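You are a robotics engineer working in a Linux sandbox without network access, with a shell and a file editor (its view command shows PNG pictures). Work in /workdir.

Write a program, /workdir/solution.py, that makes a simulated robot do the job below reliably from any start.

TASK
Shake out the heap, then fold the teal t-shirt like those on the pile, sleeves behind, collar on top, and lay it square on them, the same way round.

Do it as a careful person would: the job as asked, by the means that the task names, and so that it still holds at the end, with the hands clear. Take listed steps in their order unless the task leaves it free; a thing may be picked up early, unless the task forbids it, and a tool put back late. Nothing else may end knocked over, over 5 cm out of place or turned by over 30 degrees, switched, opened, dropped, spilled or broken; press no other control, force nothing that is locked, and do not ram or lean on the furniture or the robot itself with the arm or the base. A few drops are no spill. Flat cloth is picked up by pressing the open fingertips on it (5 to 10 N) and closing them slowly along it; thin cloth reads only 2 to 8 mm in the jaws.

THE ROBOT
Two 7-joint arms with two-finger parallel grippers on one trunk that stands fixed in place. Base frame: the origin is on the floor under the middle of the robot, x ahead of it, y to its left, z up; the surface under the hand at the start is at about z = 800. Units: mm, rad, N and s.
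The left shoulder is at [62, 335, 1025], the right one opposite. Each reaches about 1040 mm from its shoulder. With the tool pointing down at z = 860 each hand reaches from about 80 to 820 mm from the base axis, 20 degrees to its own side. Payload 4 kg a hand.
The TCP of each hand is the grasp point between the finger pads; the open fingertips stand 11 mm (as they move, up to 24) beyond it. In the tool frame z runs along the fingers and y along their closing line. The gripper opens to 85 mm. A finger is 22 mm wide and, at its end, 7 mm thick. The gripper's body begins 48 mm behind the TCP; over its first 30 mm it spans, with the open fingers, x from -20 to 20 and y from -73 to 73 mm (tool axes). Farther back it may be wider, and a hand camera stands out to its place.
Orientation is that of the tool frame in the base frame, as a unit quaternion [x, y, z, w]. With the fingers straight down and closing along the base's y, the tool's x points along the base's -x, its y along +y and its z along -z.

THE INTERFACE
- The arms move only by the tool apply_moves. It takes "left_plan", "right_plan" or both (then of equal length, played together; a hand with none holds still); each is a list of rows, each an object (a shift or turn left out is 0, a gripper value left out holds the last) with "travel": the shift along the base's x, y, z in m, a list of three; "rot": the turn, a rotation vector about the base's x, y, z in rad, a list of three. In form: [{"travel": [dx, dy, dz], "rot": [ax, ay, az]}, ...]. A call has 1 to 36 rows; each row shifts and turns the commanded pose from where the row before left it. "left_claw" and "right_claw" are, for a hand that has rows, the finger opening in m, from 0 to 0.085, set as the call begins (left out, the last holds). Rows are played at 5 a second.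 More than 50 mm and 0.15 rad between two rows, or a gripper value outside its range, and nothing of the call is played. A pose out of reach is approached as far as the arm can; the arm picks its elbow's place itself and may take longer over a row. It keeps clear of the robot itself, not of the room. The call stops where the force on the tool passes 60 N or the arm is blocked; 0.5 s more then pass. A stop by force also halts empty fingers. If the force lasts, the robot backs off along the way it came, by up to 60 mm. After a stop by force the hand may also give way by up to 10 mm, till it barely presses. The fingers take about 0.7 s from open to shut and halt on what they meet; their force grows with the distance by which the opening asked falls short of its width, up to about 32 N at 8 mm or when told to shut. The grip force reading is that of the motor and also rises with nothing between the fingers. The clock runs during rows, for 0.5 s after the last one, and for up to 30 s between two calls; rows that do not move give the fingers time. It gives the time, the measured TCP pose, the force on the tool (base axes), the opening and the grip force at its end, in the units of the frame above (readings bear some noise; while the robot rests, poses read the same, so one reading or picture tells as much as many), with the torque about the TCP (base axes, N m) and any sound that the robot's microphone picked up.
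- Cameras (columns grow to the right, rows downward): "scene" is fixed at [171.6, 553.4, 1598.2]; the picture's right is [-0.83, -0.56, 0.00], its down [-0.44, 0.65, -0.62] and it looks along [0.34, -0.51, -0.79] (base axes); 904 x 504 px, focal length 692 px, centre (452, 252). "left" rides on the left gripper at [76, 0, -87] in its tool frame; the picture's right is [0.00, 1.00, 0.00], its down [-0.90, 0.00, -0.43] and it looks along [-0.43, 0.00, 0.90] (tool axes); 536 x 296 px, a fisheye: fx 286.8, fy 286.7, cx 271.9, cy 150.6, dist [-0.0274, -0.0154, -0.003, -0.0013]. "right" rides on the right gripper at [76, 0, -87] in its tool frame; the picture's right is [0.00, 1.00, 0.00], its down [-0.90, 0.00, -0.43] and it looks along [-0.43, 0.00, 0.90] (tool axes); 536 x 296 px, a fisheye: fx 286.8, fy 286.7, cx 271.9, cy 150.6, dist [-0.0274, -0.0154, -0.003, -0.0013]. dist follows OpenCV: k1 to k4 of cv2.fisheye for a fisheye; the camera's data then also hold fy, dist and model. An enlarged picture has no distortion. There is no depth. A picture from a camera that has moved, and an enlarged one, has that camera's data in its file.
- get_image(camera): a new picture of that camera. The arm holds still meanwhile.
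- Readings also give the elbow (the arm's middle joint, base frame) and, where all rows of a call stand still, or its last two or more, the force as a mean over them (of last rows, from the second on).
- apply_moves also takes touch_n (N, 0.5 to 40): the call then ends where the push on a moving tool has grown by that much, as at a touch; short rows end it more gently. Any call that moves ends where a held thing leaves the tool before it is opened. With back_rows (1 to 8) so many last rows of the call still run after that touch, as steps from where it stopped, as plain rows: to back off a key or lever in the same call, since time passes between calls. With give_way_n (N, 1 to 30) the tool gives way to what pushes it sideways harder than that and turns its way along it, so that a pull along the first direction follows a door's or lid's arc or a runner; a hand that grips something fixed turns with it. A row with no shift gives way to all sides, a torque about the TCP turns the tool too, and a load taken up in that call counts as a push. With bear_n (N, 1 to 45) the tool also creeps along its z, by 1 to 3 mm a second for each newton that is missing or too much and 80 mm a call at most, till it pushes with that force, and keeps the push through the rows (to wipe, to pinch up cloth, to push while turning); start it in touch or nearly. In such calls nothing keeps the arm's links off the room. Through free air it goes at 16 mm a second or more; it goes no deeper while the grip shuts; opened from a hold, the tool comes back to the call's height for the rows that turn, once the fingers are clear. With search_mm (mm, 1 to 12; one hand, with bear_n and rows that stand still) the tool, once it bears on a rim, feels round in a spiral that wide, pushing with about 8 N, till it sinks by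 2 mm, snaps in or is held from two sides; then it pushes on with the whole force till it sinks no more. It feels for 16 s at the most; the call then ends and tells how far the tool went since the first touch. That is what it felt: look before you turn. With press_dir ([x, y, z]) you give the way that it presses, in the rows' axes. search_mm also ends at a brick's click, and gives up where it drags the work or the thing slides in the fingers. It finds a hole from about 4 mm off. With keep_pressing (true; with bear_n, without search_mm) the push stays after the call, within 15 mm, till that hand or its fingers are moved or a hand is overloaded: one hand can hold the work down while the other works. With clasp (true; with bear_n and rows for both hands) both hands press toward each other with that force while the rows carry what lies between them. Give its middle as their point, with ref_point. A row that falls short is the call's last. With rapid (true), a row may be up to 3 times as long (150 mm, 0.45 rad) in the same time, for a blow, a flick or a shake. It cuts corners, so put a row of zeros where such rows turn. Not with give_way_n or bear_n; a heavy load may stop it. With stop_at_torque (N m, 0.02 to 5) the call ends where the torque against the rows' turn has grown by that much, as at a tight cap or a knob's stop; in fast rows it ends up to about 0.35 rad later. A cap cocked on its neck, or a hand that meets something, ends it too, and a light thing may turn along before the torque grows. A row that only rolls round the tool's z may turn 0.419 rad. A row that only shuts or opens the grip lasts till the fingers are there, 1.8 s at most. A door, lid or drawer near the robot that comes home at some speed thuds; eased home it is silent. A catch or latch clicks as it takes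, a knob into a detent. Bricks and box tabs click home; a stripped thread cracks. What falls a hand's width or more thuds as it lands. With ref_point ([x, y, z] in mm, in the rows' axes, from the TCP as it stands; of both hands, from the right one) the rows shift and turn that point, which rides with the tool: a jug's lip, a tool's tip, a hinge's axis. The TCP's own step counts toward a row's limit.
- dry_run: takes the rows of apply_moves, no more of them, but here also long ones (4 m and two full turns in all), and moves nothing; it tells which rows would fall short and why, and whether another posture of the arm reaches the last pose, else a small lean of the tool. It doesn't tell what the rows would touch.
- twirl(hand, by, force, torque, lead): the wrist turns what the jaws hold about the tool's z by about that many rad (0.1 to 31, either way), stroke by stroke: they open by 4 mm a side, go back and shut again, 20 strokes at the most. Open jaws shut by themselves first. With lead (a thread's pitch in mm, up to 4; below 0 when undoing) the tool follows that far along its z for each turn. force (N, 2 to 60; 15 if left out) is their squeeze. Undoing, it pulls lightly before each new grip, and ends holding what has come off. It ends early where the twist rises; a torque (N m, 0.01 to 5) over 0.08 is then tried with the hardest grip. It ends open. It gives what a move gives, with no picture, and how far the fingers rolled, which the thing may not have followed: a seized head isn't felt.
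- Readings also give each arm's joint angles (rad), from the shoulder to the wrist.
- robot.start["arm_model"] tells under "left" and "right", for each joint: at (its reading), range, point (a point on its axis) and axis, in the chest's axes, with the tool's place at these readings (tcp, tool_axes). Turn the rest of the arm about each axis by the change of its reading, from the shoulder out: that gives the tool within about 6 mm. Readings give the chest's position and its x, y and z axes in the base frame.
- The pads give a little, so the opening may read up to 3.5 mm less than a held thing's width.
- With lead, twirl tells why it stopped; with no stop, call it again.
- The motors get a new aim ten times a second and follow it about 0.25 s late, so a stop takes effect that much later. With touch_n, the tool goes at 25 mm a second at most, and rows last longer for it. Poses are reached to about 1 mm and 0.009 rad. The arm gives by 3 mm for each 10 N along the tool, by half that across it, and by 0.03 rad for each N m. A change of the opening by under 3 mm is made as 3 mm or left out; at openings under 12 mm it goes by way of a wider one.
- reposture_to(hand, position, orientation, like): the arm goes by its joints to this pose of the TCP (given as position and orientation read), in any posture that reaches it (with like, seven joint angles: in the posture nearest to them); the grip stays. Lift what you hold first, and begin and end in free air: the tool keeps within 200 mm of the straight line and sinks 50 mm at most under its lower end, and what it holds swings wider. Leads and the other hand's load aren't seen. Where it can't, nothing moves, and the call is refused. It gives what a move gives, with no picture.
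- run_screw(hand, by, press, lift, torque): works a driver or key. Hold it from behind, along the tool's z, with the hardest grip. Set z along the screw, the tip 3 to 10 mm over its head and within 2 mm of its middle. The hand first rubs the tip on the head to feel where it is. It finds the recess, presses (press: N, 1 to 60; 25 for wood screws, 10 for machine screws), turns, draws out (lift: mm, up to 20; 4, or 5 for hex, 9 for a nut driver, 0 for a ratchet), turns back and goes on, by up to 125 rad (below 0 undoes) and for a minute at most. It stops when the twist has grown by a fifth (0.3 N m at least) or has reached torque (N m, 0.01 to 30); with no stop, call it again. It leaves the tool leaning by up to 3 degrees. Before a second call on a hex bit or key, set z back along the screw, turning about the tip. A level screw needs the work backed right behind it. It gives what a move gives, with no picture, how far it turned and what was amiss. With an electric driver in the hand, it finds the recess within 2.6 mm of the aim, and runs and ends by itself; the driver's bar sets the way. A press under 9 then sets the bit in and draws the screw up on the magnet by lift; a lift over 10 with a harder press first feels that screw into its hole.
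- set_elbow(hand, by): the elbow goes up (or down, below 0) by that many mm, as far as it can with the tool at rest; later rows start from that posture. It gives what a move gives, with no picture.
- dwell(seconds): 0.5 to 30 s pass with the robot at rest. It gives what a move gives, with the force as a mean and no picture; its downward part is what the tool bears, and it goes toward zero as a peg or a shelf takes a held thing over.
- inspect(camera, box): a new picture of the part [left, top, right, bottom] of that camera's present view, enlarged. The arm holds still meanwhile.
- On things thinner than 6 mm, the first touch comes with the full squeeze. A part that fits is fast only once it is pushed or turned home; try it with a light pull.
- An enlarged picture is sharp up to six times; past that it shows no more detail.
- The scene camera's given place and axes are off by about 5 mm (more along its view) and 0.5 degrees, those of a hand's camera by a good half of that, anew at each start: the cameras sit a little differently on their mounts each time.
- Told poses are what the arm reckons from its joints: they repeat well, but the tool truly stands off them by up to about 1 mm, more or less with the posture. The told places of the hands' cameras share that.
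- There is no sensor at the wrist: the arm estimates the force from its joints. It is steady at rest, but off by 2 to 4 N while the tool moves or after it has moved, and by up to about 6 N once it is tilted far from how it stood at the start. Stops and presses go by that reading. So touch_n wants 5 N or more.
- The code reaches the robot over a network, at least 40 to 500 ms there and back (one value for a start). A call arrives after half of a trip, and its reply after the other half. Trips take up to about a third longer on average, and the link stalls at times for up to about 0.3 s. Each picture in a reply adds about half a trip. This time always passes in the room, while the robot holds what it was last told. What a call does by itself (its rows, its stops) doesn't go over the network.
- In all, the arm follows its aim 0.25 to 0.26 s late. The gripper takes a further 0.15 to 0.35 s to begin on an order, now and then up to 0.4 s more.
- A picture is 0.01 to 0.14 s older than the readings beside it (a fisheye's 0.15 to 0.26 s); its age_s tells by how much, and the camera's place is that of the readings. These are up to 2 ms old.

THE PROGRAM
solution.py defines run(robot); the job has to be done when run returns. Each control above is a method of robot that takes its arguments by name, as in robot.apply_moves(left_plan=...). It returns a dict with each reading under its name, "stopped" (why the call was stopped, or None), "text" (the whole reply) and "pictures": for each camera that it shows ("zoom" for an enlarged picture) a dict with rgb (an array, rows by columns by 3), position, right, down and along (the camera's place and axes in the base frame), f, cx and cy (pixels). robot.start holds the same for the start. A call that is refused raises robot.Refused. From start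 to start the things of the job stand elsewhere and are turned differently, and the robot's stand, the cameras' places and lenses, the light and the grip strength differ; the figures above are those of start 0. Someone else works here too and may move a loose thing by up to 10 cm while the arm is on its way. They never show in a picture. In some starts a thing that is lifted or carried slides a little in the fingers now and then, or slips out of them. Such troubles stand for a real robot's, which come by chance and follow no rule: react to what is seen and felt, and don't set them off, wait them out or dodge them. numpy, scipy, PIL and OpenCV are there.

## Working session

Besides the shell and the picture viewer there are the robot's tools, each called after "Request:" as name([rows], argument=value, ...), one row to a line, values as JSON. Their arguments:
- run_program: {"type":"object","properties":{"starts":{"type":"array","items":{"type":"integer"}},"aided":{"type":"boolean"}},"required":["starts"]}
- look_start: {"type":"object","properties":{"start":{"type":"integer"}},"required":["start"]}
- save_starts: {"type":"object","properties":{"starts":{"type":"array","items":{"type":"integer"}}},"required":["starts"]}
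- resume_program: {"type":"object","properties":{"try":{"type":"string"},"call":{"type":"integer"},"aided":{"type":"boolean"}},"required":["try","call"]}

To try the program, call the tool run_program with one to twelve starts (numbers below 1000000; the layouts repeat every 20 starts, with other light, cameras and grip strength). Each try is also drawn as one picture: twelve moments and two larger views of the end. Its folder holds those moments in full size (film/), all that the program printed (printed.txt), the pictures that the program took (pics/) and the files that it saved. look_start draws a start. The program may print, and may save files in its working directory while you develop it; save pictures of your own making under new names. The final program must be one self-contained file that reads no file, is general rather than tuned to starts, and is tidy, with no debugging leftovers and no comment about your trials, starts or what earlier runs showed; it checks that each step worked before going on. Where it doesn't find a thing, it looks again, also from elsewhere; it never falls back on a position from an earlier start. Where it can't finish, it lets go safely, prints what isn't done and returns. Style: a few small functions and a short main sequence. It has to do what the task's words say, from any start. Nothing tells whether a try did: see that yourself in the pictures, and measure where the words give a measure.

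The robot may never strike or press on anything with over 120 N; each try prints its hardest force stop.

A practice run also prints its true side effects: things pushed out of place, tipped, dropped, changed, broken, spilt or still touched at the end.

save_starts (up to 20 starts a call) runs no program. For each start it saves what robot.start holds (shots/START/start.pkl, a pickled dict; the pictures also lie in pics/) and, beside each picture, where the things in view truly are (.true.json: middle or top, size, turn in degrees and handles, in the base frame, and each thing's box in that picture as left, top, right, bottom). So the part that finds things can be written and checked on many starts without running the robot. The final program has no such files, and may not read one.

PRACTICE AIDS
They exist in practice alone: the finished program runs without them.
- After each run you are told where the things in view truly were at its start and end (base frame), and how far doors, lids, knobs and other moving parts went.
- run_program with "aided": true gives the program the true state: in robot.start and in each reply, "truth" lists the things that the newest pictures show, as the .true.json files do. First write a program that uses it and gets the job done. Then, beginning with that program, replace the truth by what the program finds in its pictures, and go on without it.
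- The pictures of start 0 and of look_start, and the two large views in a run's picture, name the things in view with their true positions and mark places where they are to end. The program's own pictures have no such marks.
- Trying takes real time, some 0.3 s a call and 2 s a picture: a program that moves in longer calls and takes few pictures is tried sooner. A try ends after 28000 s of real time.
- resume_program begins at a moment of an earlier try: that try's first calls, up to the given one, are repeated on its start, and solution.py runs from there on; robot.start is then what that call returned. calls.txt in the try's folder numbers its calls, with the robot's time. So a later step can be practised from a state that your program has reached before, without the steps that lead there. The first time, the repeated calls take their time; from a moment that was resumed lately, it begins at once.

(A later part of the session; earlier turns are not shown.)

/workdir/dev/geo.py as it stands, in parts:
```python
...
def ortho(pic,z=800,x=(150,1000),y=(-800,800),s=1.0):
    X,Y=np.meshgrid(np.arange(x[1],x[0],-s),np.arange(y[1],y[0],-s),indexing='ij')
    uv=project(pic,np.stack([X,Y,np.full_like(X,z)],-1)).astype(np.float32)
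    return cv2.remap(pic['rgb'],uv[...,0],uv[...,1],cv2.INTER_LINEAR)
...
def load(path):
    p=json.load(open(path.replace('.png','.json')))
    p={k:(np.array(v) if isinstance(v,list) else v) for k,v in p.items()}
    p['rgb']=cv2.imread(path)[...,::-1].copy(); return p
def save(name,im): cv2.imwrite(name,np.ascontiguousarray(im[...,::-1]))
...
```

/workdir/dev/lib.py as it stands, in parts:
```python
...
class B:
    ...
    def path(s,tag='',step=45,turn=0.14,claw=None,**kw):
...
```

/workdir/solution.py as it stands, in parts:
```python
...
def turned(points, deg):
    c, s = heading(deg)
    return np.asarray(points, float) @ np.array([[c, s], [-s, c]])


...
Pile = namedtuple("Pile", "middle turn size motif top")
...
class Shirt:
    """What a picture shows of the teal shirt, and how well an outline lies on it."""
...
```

View /workdir/pics/v.png

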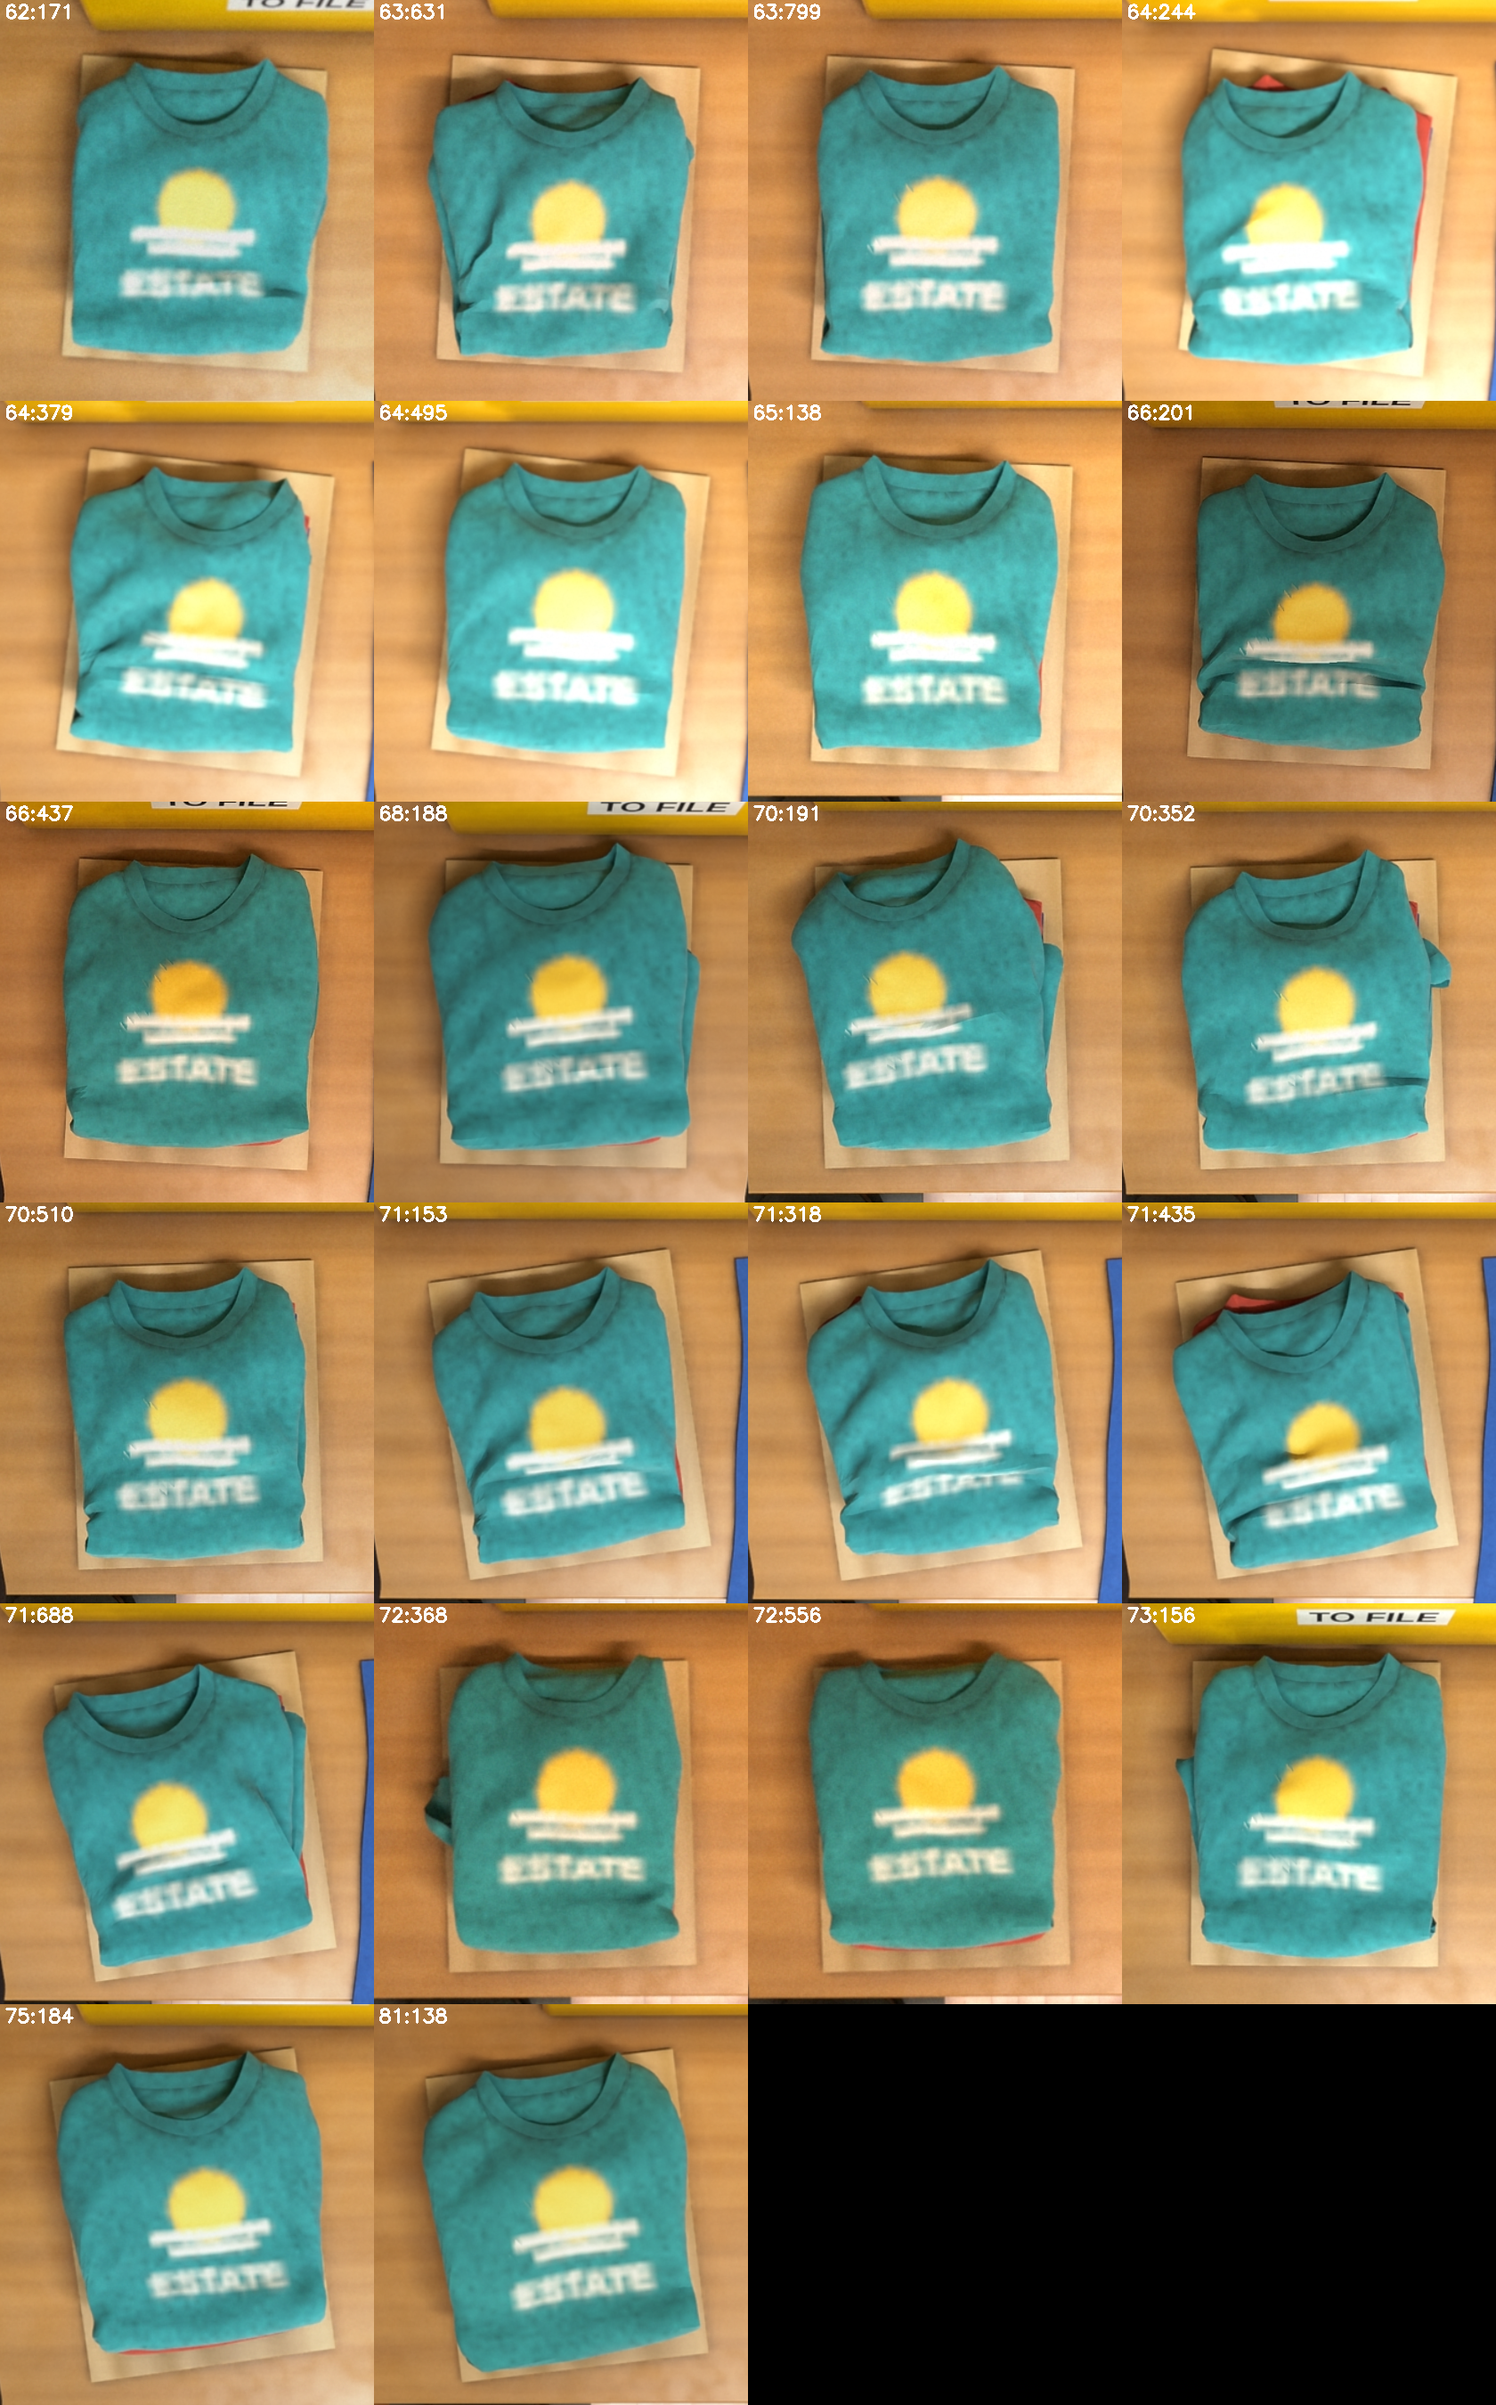

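View /workdir/pics/w.png

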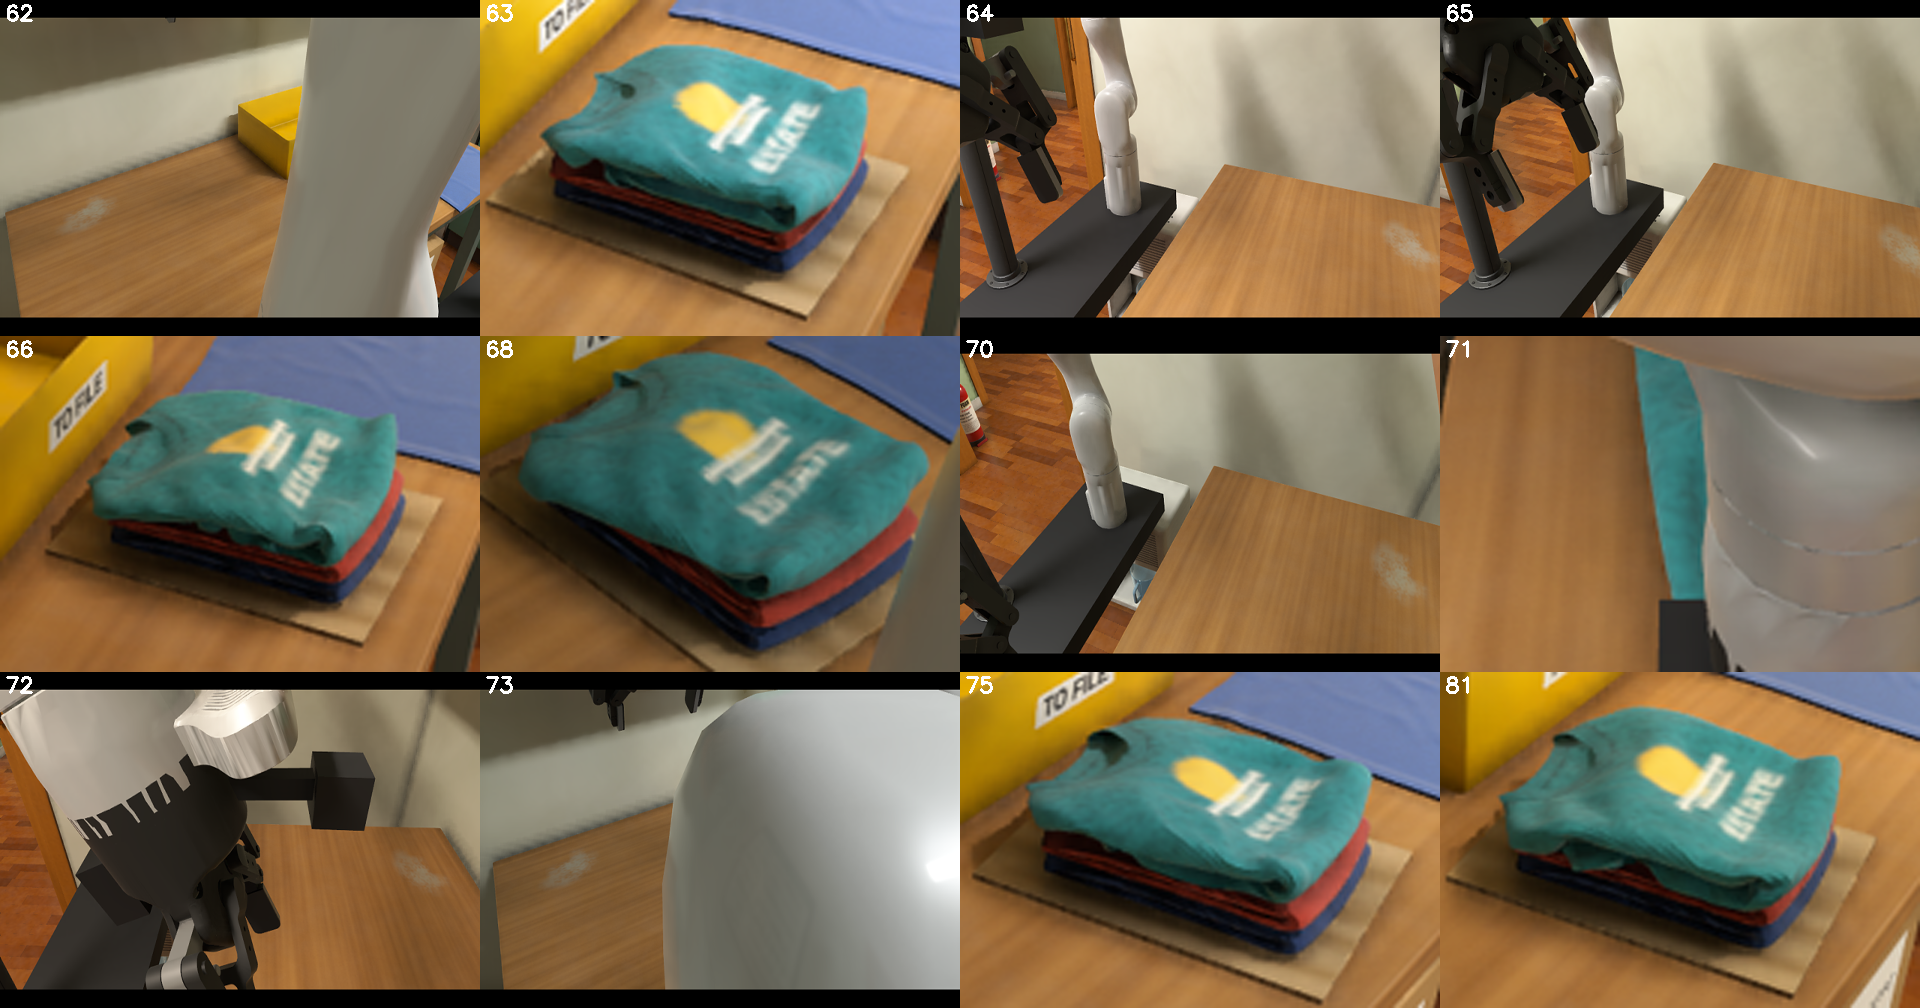

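```bash
cd /workdir && ls dev && cat dev/t22.py dev/t23.py dev/t26.py dev/t28.py dev/t6.py dev/t15.py
```

```text
build.sh
e1.py
e2.py
e3.py
e4.py
e5.py
e6.py
e7.py
e8.py
e9.py
fake.py
geo.py
hooks.py
job.py
job010.py
job011.py
job012.py
job014.py
job016.py
job017.py
kin.py
lib.py
lib2.py
mot.py
mot011.py
mot012.py
mot014.py
mot016.py
mot017.py
sheet.py
sol007.py
sol018.py
sol019.py
sol020.py
t1.py
t10.py
t11.py
t12.py
t13.py
t14.py
t15.py
t16.py
t17.py
t18.py
t19.py
t2.py
t20.py
t21.py
t22.py
t23.py
t24.py
t25.py
t26.py
t27.py
t28.py
t3.py
t4.py
t5.py
t6.py
t7.py
t8.py
t9.py
tops.py
vis.py
vis011.py
vis017.py
import sys,glob,os,re; sys.path.insert(0,'dev'); sys.path.insert(0,'.')
from geo import load,save
from solution import *
class A:
    def reach(s,*a): pass
    def picture(s,*a): return s.pics.pop(0)
arms=A()
for d in sorted(glob.glob(f'runs/{sys.argv[1]}_start*'),key=lambda d:(d[:9],int(d.split('start')[1]))):
    fs=sorted(glob.glob(d+'/pics/*zoom.png')); ps=[load(f) for f in fs]; pile=None
    for i,(a,b) in enumerate(zip(ps,ps[1:])):
        if abs(a['position'][1]+180)<15 and abs(b['position'][1]+320)<15 and a['f']<400:
            arms.pics=[a,b]; pile=find_pile(arms)
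        if b['position'][1]<-100 and b['f']>400:
            shirt=Shirt(b,pile.top+22)
            loc=lambda p: turned(p-pile.middle,-pile.turn)
            edge=loc(shirt.edge); over=np.array([edge.max(0),-edge.min(0)])-pile.size/2
            mid=(edge.max(0)+edge.min(0))/2
            flanks = [side * edge[(abs(edge[:, 0]) < 80) & (side * edge[:, 1] > 0), 1] for side in (1, -1)]
            arms.pics=[b]
            try: check_pile(arms,pile); res='OK'
            except Trouble as w: res=str(w)
            print(d[5:],os.path.basename(fs[i+1])[:3],np.round(pile.middle).astype(int),round(pile.turn,1),round(pile.top),'over',np.round(over).ravel().astype(int),'mot',np.round(loc(shirt.motif)-mid) if shirt.face_up else None,'fill',round(shirt.area/np.prod(shirt.size(pile.turn)),3),'prot',[round(f.max()-np.median(f)) for f in flanks],'sh',int((loc(shirt.shadows)[:,0]<40).sum()*4),'red',int(shirt.red_beside),res)
import sys,glob,os; sys.path.insert(0,'dev')
from geo import *
T=[]
fs=sorted(glob.glob(f'runs/{sys.argv[1]}/pics/*zoom.png'))
calls=[l.split() for l in open(f'runs/{sys.argv[1]}/calls.txt') if 'inspect' in l]
for f,c in zip(fs,calls):
    if not int(sys.argv[2])<=int(c[0])<=int(sys.argv[3]): continue
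    p=load(f)
    im=ortho(p,805,x=(250,850),y=(-120,620),s=2).copy()
    cv2.putText(im,f'call {c[0]} {c[1]}s',(5,20),0,0.6,(255,255,255),2); T.append(im)
while len(T)%5: T.append(T[0]*0)
save('pics/v.png',np.vstack([np.hstack(T[i:i+5]) for i in range(0,len(T),5)]))
import sys,glob,os,re,pickle; sys.path.insert(0,'dev'); sys.path.insert(0,'.')
from geo import load,save,project
from solution import *
class A:
    def reach(s,*a): pass
    def picture(s,*a): return s.pics.pop(0)
arms=A(); D=[]
for d in sorted(glob.glob(f'runs/01[6789]_start*'),key=lambda d:(d[:9],int(d.split('start')[1]))):
    fs=sorted(glob.glob(d+'/pics/*zoom.png')); ps=[load(f) for f in fs]; pile=None
    for i,(a,b) in enumerate(zip(ps,ps[1:])):
        if abs(a['position'][1]+180)<15 and abs(b['position'][1]+320)<15 and a['f']<400:
            arms.pics=[a,b]; pile=find_pile(arms)
        if b['position'][1]<-100 and b['f']>400:
            D.append((d[6:8]+'_'+d.split('start')[1]+':'+os.path.basename(fs[i+1])[:3],tuple(pile),b))
pickle.dump(D,open('/tmp/finals.pkl','wb')); print(len(D),b['rgb'].shape,b['f'],b['position'])
import sys,pickle; sys.path.insert(0,'dev'); sys.path.insert(0,'.')
from solution import *
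for name,pile,b in pickle.load(open('/tmp/finals.pkl','rb')):
    pile=Pile(*pile); z=pile.top+22
    hue,sat,val=top_view(b,z); teal=(hue > 62) & (hue < 101) & (sat > 60) & (val > 18); mask=blob(teal,10)
    depth=ndimage.distance_transform_edt(mask)*PX
    g=ndimage.gaussian_filter(np.log(val+5.0),(2.5,0.8),order=(0,2))
    loc=turned(GRID-pile.middle,-pile.turn); e=loc[mask]; loc=loc-(e.max(0)+e.min(0))/2
    zone=mask&(abs(loc[...,1])>72)&(loc[...,0]<80)&(loc[...,0]>-40)
    out=[np.max(depth[zone&(g>t)],initial=0) for t in (0.04,0.06,0.08,0.1,0.13)]
    print(name.ljust(10),np.round(out).astype(int),'noise',round(np.max(g[zone&(depth>24)],initial=0),3), 'fill',round(area(mask)/np.prod(np.ptp(e,axis=0)),3))
import sys,glob,os; sys.path.insert(0,'dev')
from geo import *
T=[]
for s in sys.argv[2].split(','):
    fs=sorted(glob.glob(f'runs/{sys.argv[1]}_start{s}/pics/*zoom.png'))
    for f in fs:
        p=load(f); c=p['position']
        if c[1]<-100 and p['f']>400:
            im=ortho(p,865,x=(c[0]-135,c[0]+185),y=(c[1]-150,c[1]+150),s=0.7).copy()
            cv2.putText(im,s+':'+os.path.basename(f)[:3],(5,20),0,0.7,(255,255,255),2); T.append(im[:450,:420])
while len(T)%4: T.append(T[0]*0)
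save('pics/v.png',np.vstack([np.hstack(T[i:i+4]) for i in range(0,len(T),4)]))
from PIL import Image
import glob, sys, numpy as np, cv2
T=[]
for s in sys.argv[2].split(','):
    f=sorted(glob.glob(f'/workdir/runs/{sys.argv[1]}_start{s}/film/*.png'))[-1]
    im=np.array(Image.open(f).convert('RGB'))
    hsv=cv2.cvtColor(im,cv2.COLOR_RGB2HSV).astype(int)
    m=(hsv[...,0]>65)&(hsv[...,0]<100)&(hsv[...,1]>90)&(hsv[...,2]>30)
    m=cv2.erode(m.astype(np.uint8),np.ones((3,3)))
    ys,xs=np.nonzero(m)
    if len(ys)>50:
        cy,cx=int(np.median(ys)),int(np.median(xs)); w=80
        im=np.pad(im,((w,w),(w,w),(0,0)))[cy+w-48:cy+w+64,cx:cx+2*w]
    c=cv2.resize(im,(480,336),interpolation=cv2.INTER_CUBIC); cv2.putText(c,s,(5,20),0,0.7,(255,255,255),2); T.append(c)
while len(T)%4: T.append(T[0]*0)
Image.fromarray(np.vstack([np.hstack(T[i:i+4]) for i in range(0,len(T),4)])).save('/workdir/pics/w.png')
```

```bash
cd /workdir && sed -i "s#runs/01\[6789\]_start\*#runs/020_start*#" dev/t26.py && python dev/t26.py && python dev/t28.py; for s in 62 63 64 65 66 68 70 71 72 73 75 81; do d=runs/020_start$s; echo $s $(stat -c %y $d/calls.txt | cut -c12-19) first $(stat -c %y $(ls $d/pics/*.png | head -1) | cut -c12-19) last $(stat -c %y $(ls $d/pics/*.png | tail -1) | cut -c12-19); done; ls runs/020_start71; head -5 runs/020_start71/calls.txt
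```

```text
22 (536, 536, 3) 528.6 [ 430.1 -168.1 1311.6]
20_62:171  [4 2 2 2 0] noise 0.026 fill 0.885
20_63:631  [8 8 8 8 7] noise 0.02 fill 0.845
20_63:799  [4 4 2 2 2] noise 0.0 fill 0.894
20_64:244  [18  2  2  2  0] noise 0.0 fill 0.838
20_64:379  [2 2 2 2 0] noise 0.0 fill 0.891
20_64:495  [2 2 2 2 0] noise 0.0 fill 0.885
20_65:138  [4 2 2 2 2] noise 0.008 fill 0.873
20_66:201  [20 20  2  2  2] noise 0.027 fill 0.872
20_66:437  [4 3 2 2 2] noise 0.037 fill 0.894
20_68:188  [9 9 9 8 2] noise 0.022 fill 0.855
20_70:191  [14 14 14 14 13] noise 0.017 fill 0.775
20_70:352  [14 14 14 13  2] noise 0.034 fill 0.799
20_70:510  [6 6 6 4 2] noise 0.0 fill 0.881
20_71:153  [12 12 12 11  8] noise 0.0 fill 0.882
20_71:318  [20 20  3  2  2] noise 0.003 fill 0.863
20_71:435  [8 8 4 2 2] noise 0.0 fill 0.856
20_71:688  [12 12 10  8  2] noise 0.022 fill 0.84
20_72:368  [18 18 18 18 18] noise 0.0 fill 0.851
20_72:556  [4 2 2 2 2] noise 0.027 fill 0.893
20_73:156  [10 10 10 10 10] noise 0.018 fill 0.863
20_75:184  [4 4 3 2 2] noise 0.016 fill 0.87
20_81:138  [4 3 2 2 2] noise 0.026 fill 0.887
62 00:00:00 first 00:00:00 last 00:00:00
63 00:00:00 first 00:00:00 last 00:00:00
64 00:00:00 first 00:00:00 last 00:00:00
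65 00:00:00 first 00:00:00 last 00:00:00
66 00:00:00 first 00:00:00 last 00:00:00
68 00:00:00 first 00:00:00 last 00:00:00
70 00:00:00 first 00:00:00 last 00:00:00
71 00:00:00 first 00:00:00 last 00:00:00
72 00:00:00 first 00:00:00 last 00:00:00
73 00:00:00 first 00:00:00 last 00:00:00
75 00:00:00 first 00:00:00 last 00:00:00
81 00:00:00 first 00:00:00 last 00:00:00
calls.txt
film
film.png
pics
printed.txt
solution.py
1 8.4 s reposture_to
2 16.1 s reposture_to
3 16.9 s apply_moves
4 18.0 s dwell
5 18.1 s inspect
```

```bash
cd /workdir && cat > dev/t29.py <<'EOF'
import sys,pickle; sys.path.insert(0,'dev'); sys.path.insert(0,'.')
from geo import *
from solution import *
T=[]
for name,pile,b in pickle.load(open('/tmp/finals.pkl','rb')):
    if name.split('_')[1] not in sys.argv[1].split(','): continue
    pile=Pile(*pile); z=pile.top+12; s=0.35; m=pile.middle
    im=ortho(b,z,x=(m[0]-140,m[0]+150),y=(m[1]-135,m[1]+135),s=s).copy()
    px=lambda p:(int((m[1]+135-p[1])/s),int((m[0]+150-p[0])/s))
    for grow,col in ((0,(255,255,255)),(25,(255,0,255))):
        h=pile.size/2+grow
        c=[px(m+turned(np.array(k)*h,pile.turn)) for k in ((1,1),(1,-1),(-1,-1),(-1,1))]
        cv2.polylines(im,[np.array(c)],True,col,1)
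    for p in Shirt(b,pile.top+22).ledges: cv2.circle(im,px(p),1,(255,0,0),-1)
    for k in range(0,60,10): cv2.line(im,(20+int(k/s),40),(20+int(k/s),55),(255,255,255),1)
    cv2.putText(im,name+'  ticks 10 mm',(5,25),0,0.7,(255,255,255),2); T.append(im[:820,:765])
while len(T)%2: T.append(T[0]*0)
save('pics/x.png',np.vstack([np.hstack(T[i:i+2]) for i in range(0,len(T),2)]))
EOF
sleep 20; python dev/t29.py 68:188,73:156,71:153,75:184
```

```text
(no output)
```

View /workdir/pics/x.png

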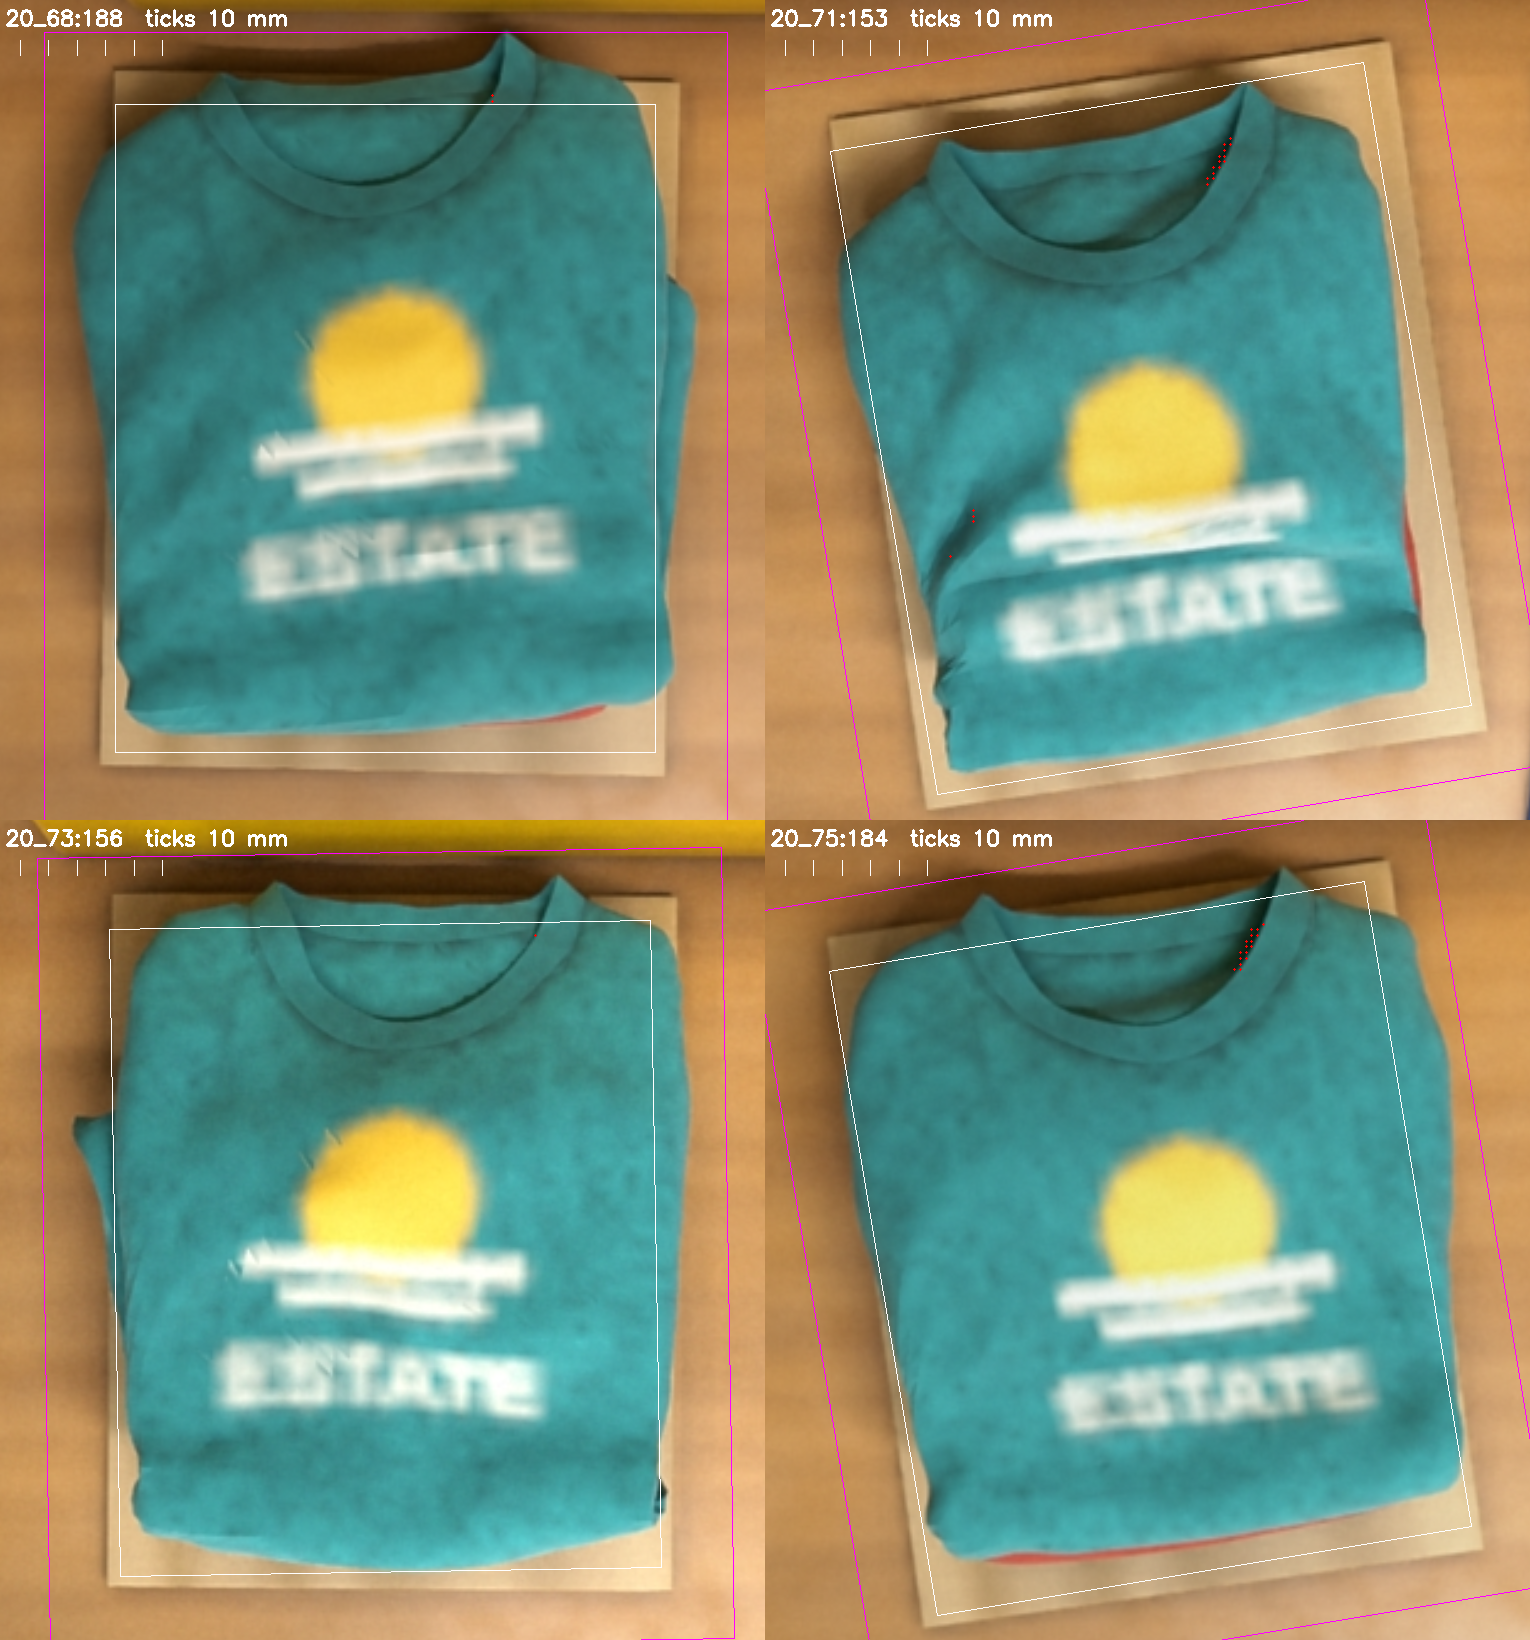

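```bash
cd /workdir && cat runs/020_start63/printed.txt | head; for s in 63 66 71 72; do echo == $s; grep -c . runs/020_start$s/calls.txt; grep -E "inspect|get_image" runs/020_start$s/calls.txt | awk '{printf "%s(%d) ", $1, $2}'; echo; done
```

```text
Trouble: the left hand fell short.
Trouble: the shirt does not lie flat.
Trouble: the shirt is not folded like the others.
The teal shirt lies folded on the pile.
== 63
735
5(18) 18(51) 31(80) 45(111) 60(149) 70(169) 80(190) 90(213) 93(216) 96(219) 109(248) 122(282) 135(310) 148(337) 162(368) 174(395) 188(425) 200(452) 214(482) 227(519) 240(545) 253(571) 267(602) 279(629) 293(658) 305(686) 319(714) 332(746) 345(775) 358(801) 372(830) 387(866) 401(899) 416(933) 431(970) 448(1010) 463(1048) 478(1085) 493(1121) 507(1155) 522(1190) 532(1211) 542(1231) 552(1253) 555(1256) 558(1259) 571(1298) 576(1305) 578(1306) 591(1334) 604(1362) 618(1393) 631(1427) 644(1453) 657(1481) 671(1510) 686(1545) 696(1566) 706(1591) 716(1614) 719(1618) 722(1621) 735(1656) 
== 66
384
5(18) 18(48) 31(75) 45(107) 57(138) 71(170) 86(209) 100(244) 115(281) 125(299) 135(320) 145(344) 148(347) 151(351) 164(385) 169(393) 171(394) 184(422) 197(450) 211(479) 222(500) 237(535) 250(566) 263(593) 276(621) 290(650) 305(685) 320(723) 335(762) 345(782) 355(801) 365(825) 368(828) 371(832) 384(864) 
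== 71
698
5(18) 18(52) 31(78) 44(102) 58(130) 73(161) 83(180) 93(197) 103(220) 106(222) 109(225) 122(259) 127(266) 129(267) 142(295) 155(320) 169(347) 182(380) 195(404) 209(433) 224(467) 234(487) 244(507) 254(532) 257(535) 260(538) 273(570) 278(577) 280(579) 293(610) 306(634) 320(661) 335(697) 345(717) 355(736) 365(757) 368(760) 371(763) 384(797) 389(804) 391(805) 404(835) 417(861) 431(891) 444(921) 457(947) 470(972) 484(1000) 496(1029) 510(1057) 523(1088) 536(1116) 549(1141) 563(1171) 578(1211) 588(1231) 598(1250) 608(1272) 611(1275) 614(1277) 627(1313) 632(1319) 634(1320) 647(1348) 660(1374) 674(1401) 686(1427) 
== 72
497
5(18) 18(52) 31(80) 44(108) 58(141) 70(171) 84(204) 96(234) 110(266) 125(304) 139(340) 157(387) 170(422) 183(449) 196(480) 210(513) 224(548) 239(590) 253(627) 268(665) 278(691) 288(713) 298(737) 301(741) 304(745) 317(785) 322(793) 324(795) 337(826) 350(855) 364(887) 377(923) 390(952) 404(986) 419(1025) 433(1061) 448(1097) 458(1121) 468(1142) 478(1169) 481(1172) 484(1176) 497(1217) 
```

```bash
cd /workdir && python dev/t23.py 020_start63 100 523 && cp pics/v.png pics/v63.png && python dev/t23.py 020_start66 170 300 && cp pics/v.png pics/v66.png; python dev/t23.py 020_start72 100 215 && cp pics/v.png pics/v72.png; for r in "63 100 165" "66 211 238" "72 139 160" "71 674 698"; do set -- $r; echo == $1; sed -n "$2,$3p" runs/020_start$1/calls.txt | awk '{printf "%s:%s:%s ", $1,$2,substr($4,1,5)}'; echo; done
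```

```text
== 63
100:233.8:apply 101:236.3:apply 102:237.4:apply 103:238.9:apply 104:239.9:apply 105:241.5:apply 106:243.3:apply 107:247.2:apply 108:248.4:dwell 109:248.7:inspe 110:250.7:apply 111:253.6:apply 112:255.4:apply 113:260.4:apply 114:262.3:apply 115:268.0:apply 116:269.6:apply 117:272.8:apply 118:276.3:apply 119:279.7:apply 120:281.2:apply 121:282.4:dwell 122:282.7:inspe 123:285.6:apply 124:287.0:apply 125:288.9:apply 126:290.4:apply 127:291.9:apply 128:293.1:apply 129:294.4:apply 130:297.7:apply 131:302.0:apply 132:306.7:apply 133:308.6:apply 134:309.8:dwell 135:310.1:inspe 136:312.6:apply 137:313.9:apply 138:315.9:apply 139:317.6:apply 140:319.6:apply 141:321.0:apply 142:323.0:apply 143:325.7:apply 144:329.2:apply 145:334.2:apply 146:335.7:apply 147:337.0:dwell 148:337.2:inspe 149:340.1:apply 150:341.4:apply 151:343.4:apply 152:344.9:apply 153:347.4:apply 154:350.1:apply 155:351.0:apply 156:355.1:apply 157:359.4:apply 158:361.7:apply 159:363.1:apply 160:366.9:apply 161:368.1:dwell 162:368.4:inspe 163:371.0:apply 164:374.9:apply 165:376.2:apply 
== 66
211:479.8:inspe 212:481.6:apply 213:483.4:apply 214:484.5:apply 215:489.1:apply 216:491.0:apply 217:493.2:apply 218:495.8:apply 219:497.1:apply 220:499.3:apply 221:500.6:dwell 222:500.8:inspe 223:502.2:apply 224:504.9:apply 225:506.8:apply 226:511.3:apply 227:513.2:apply 228:516.2:apply 229:517.1:apply 230:519.8:apply 231:524.1:apply 232:527.5:apply 233:529.0:apply 234:530.9:apply 235:533.9:apply 236:535.1:dwell 237:535.4:inspe 238:536.9:apply 
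== 72
139:340.6:inspe 140:345.2:apply 141:346.7:apply 142:348.8:apply 143:354.6:apply 144:357.3:apply 145:359.2:apply 146:360.3:apply 147:362.0:apply 148:363.0:apply 149:366.5:apply 150:370.1:apply 151:374.6:apply 152:379.2:apply 153:381.7:apply 154:383.1:apply 155:386.0:apply 156:387.4:dwell 157:387.7:inspe 158:389.8:apply 159:391.8:apply 160:393.8:apply 
== 71
674:1401.8:inspe 675:1404.2:apply 676:1406.3:apply 677:1408.3:apply 678:1410.1:apply 679:1411.9:apply 680:1413.5:apply 681:1416.8:apply 682:1420.9:apply 683:1425.2:apply 684:1426.7:apply 685:1427.8:dwell 686:1427.9:inspe 687:1430.0:apply 688:1431.2:apply 689:1433.1:apply 690:1434.7:apply 691:1437.0:apply 692:1438.0:apply 693:1439.4:apply 694:1442.3:apply 695:1445.8:apply 696:1449.9:apply 697:1451.3:apply 698:1452.5:apply 
```

```bash
cd /workdir && python - <<'EOF'
import glob,os,time,collections
ts=sorted(os.stat(f).st_mtime for f in glob.glob('/tmp/bash_jobs*/*/pid'))
print(len(ts))
for a,b in zip(ts,ts[1:]):
    if b-a>400: print(time.strftime('%d %H:%M',time.gmtime(a)),round(b-a))
R=collections.defaultdict(list)
for d in sorted(glob.glob('runs/*_start*')):
    try: L=open(d+'/calls.txt').read().split('\n'); L=[l for l in L if l.strip()]; R[d[5:8]].append(float(L[-1].split()[1]))
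    except Exception as e: pass
for k,v in R.items(): print(k,len(v),round(max(v)),round(sum(v)))
EOF
```

```text
1
002 1 22 22
003 3 85 251
004 3 103 297
005 12 250 2054
006 3 241 588
007 12 782 3809
008 1 50 50
009 1 50 50
010 12 405 4823
011 12 393 3987
012 12 484 5778
013 3 115 287
014 12 403 4095
015 12 125 1237
016 12 373 3852
017 12 661 7369
018 12 815 4646
019 12 837 4529
020 12 1656 8910
```

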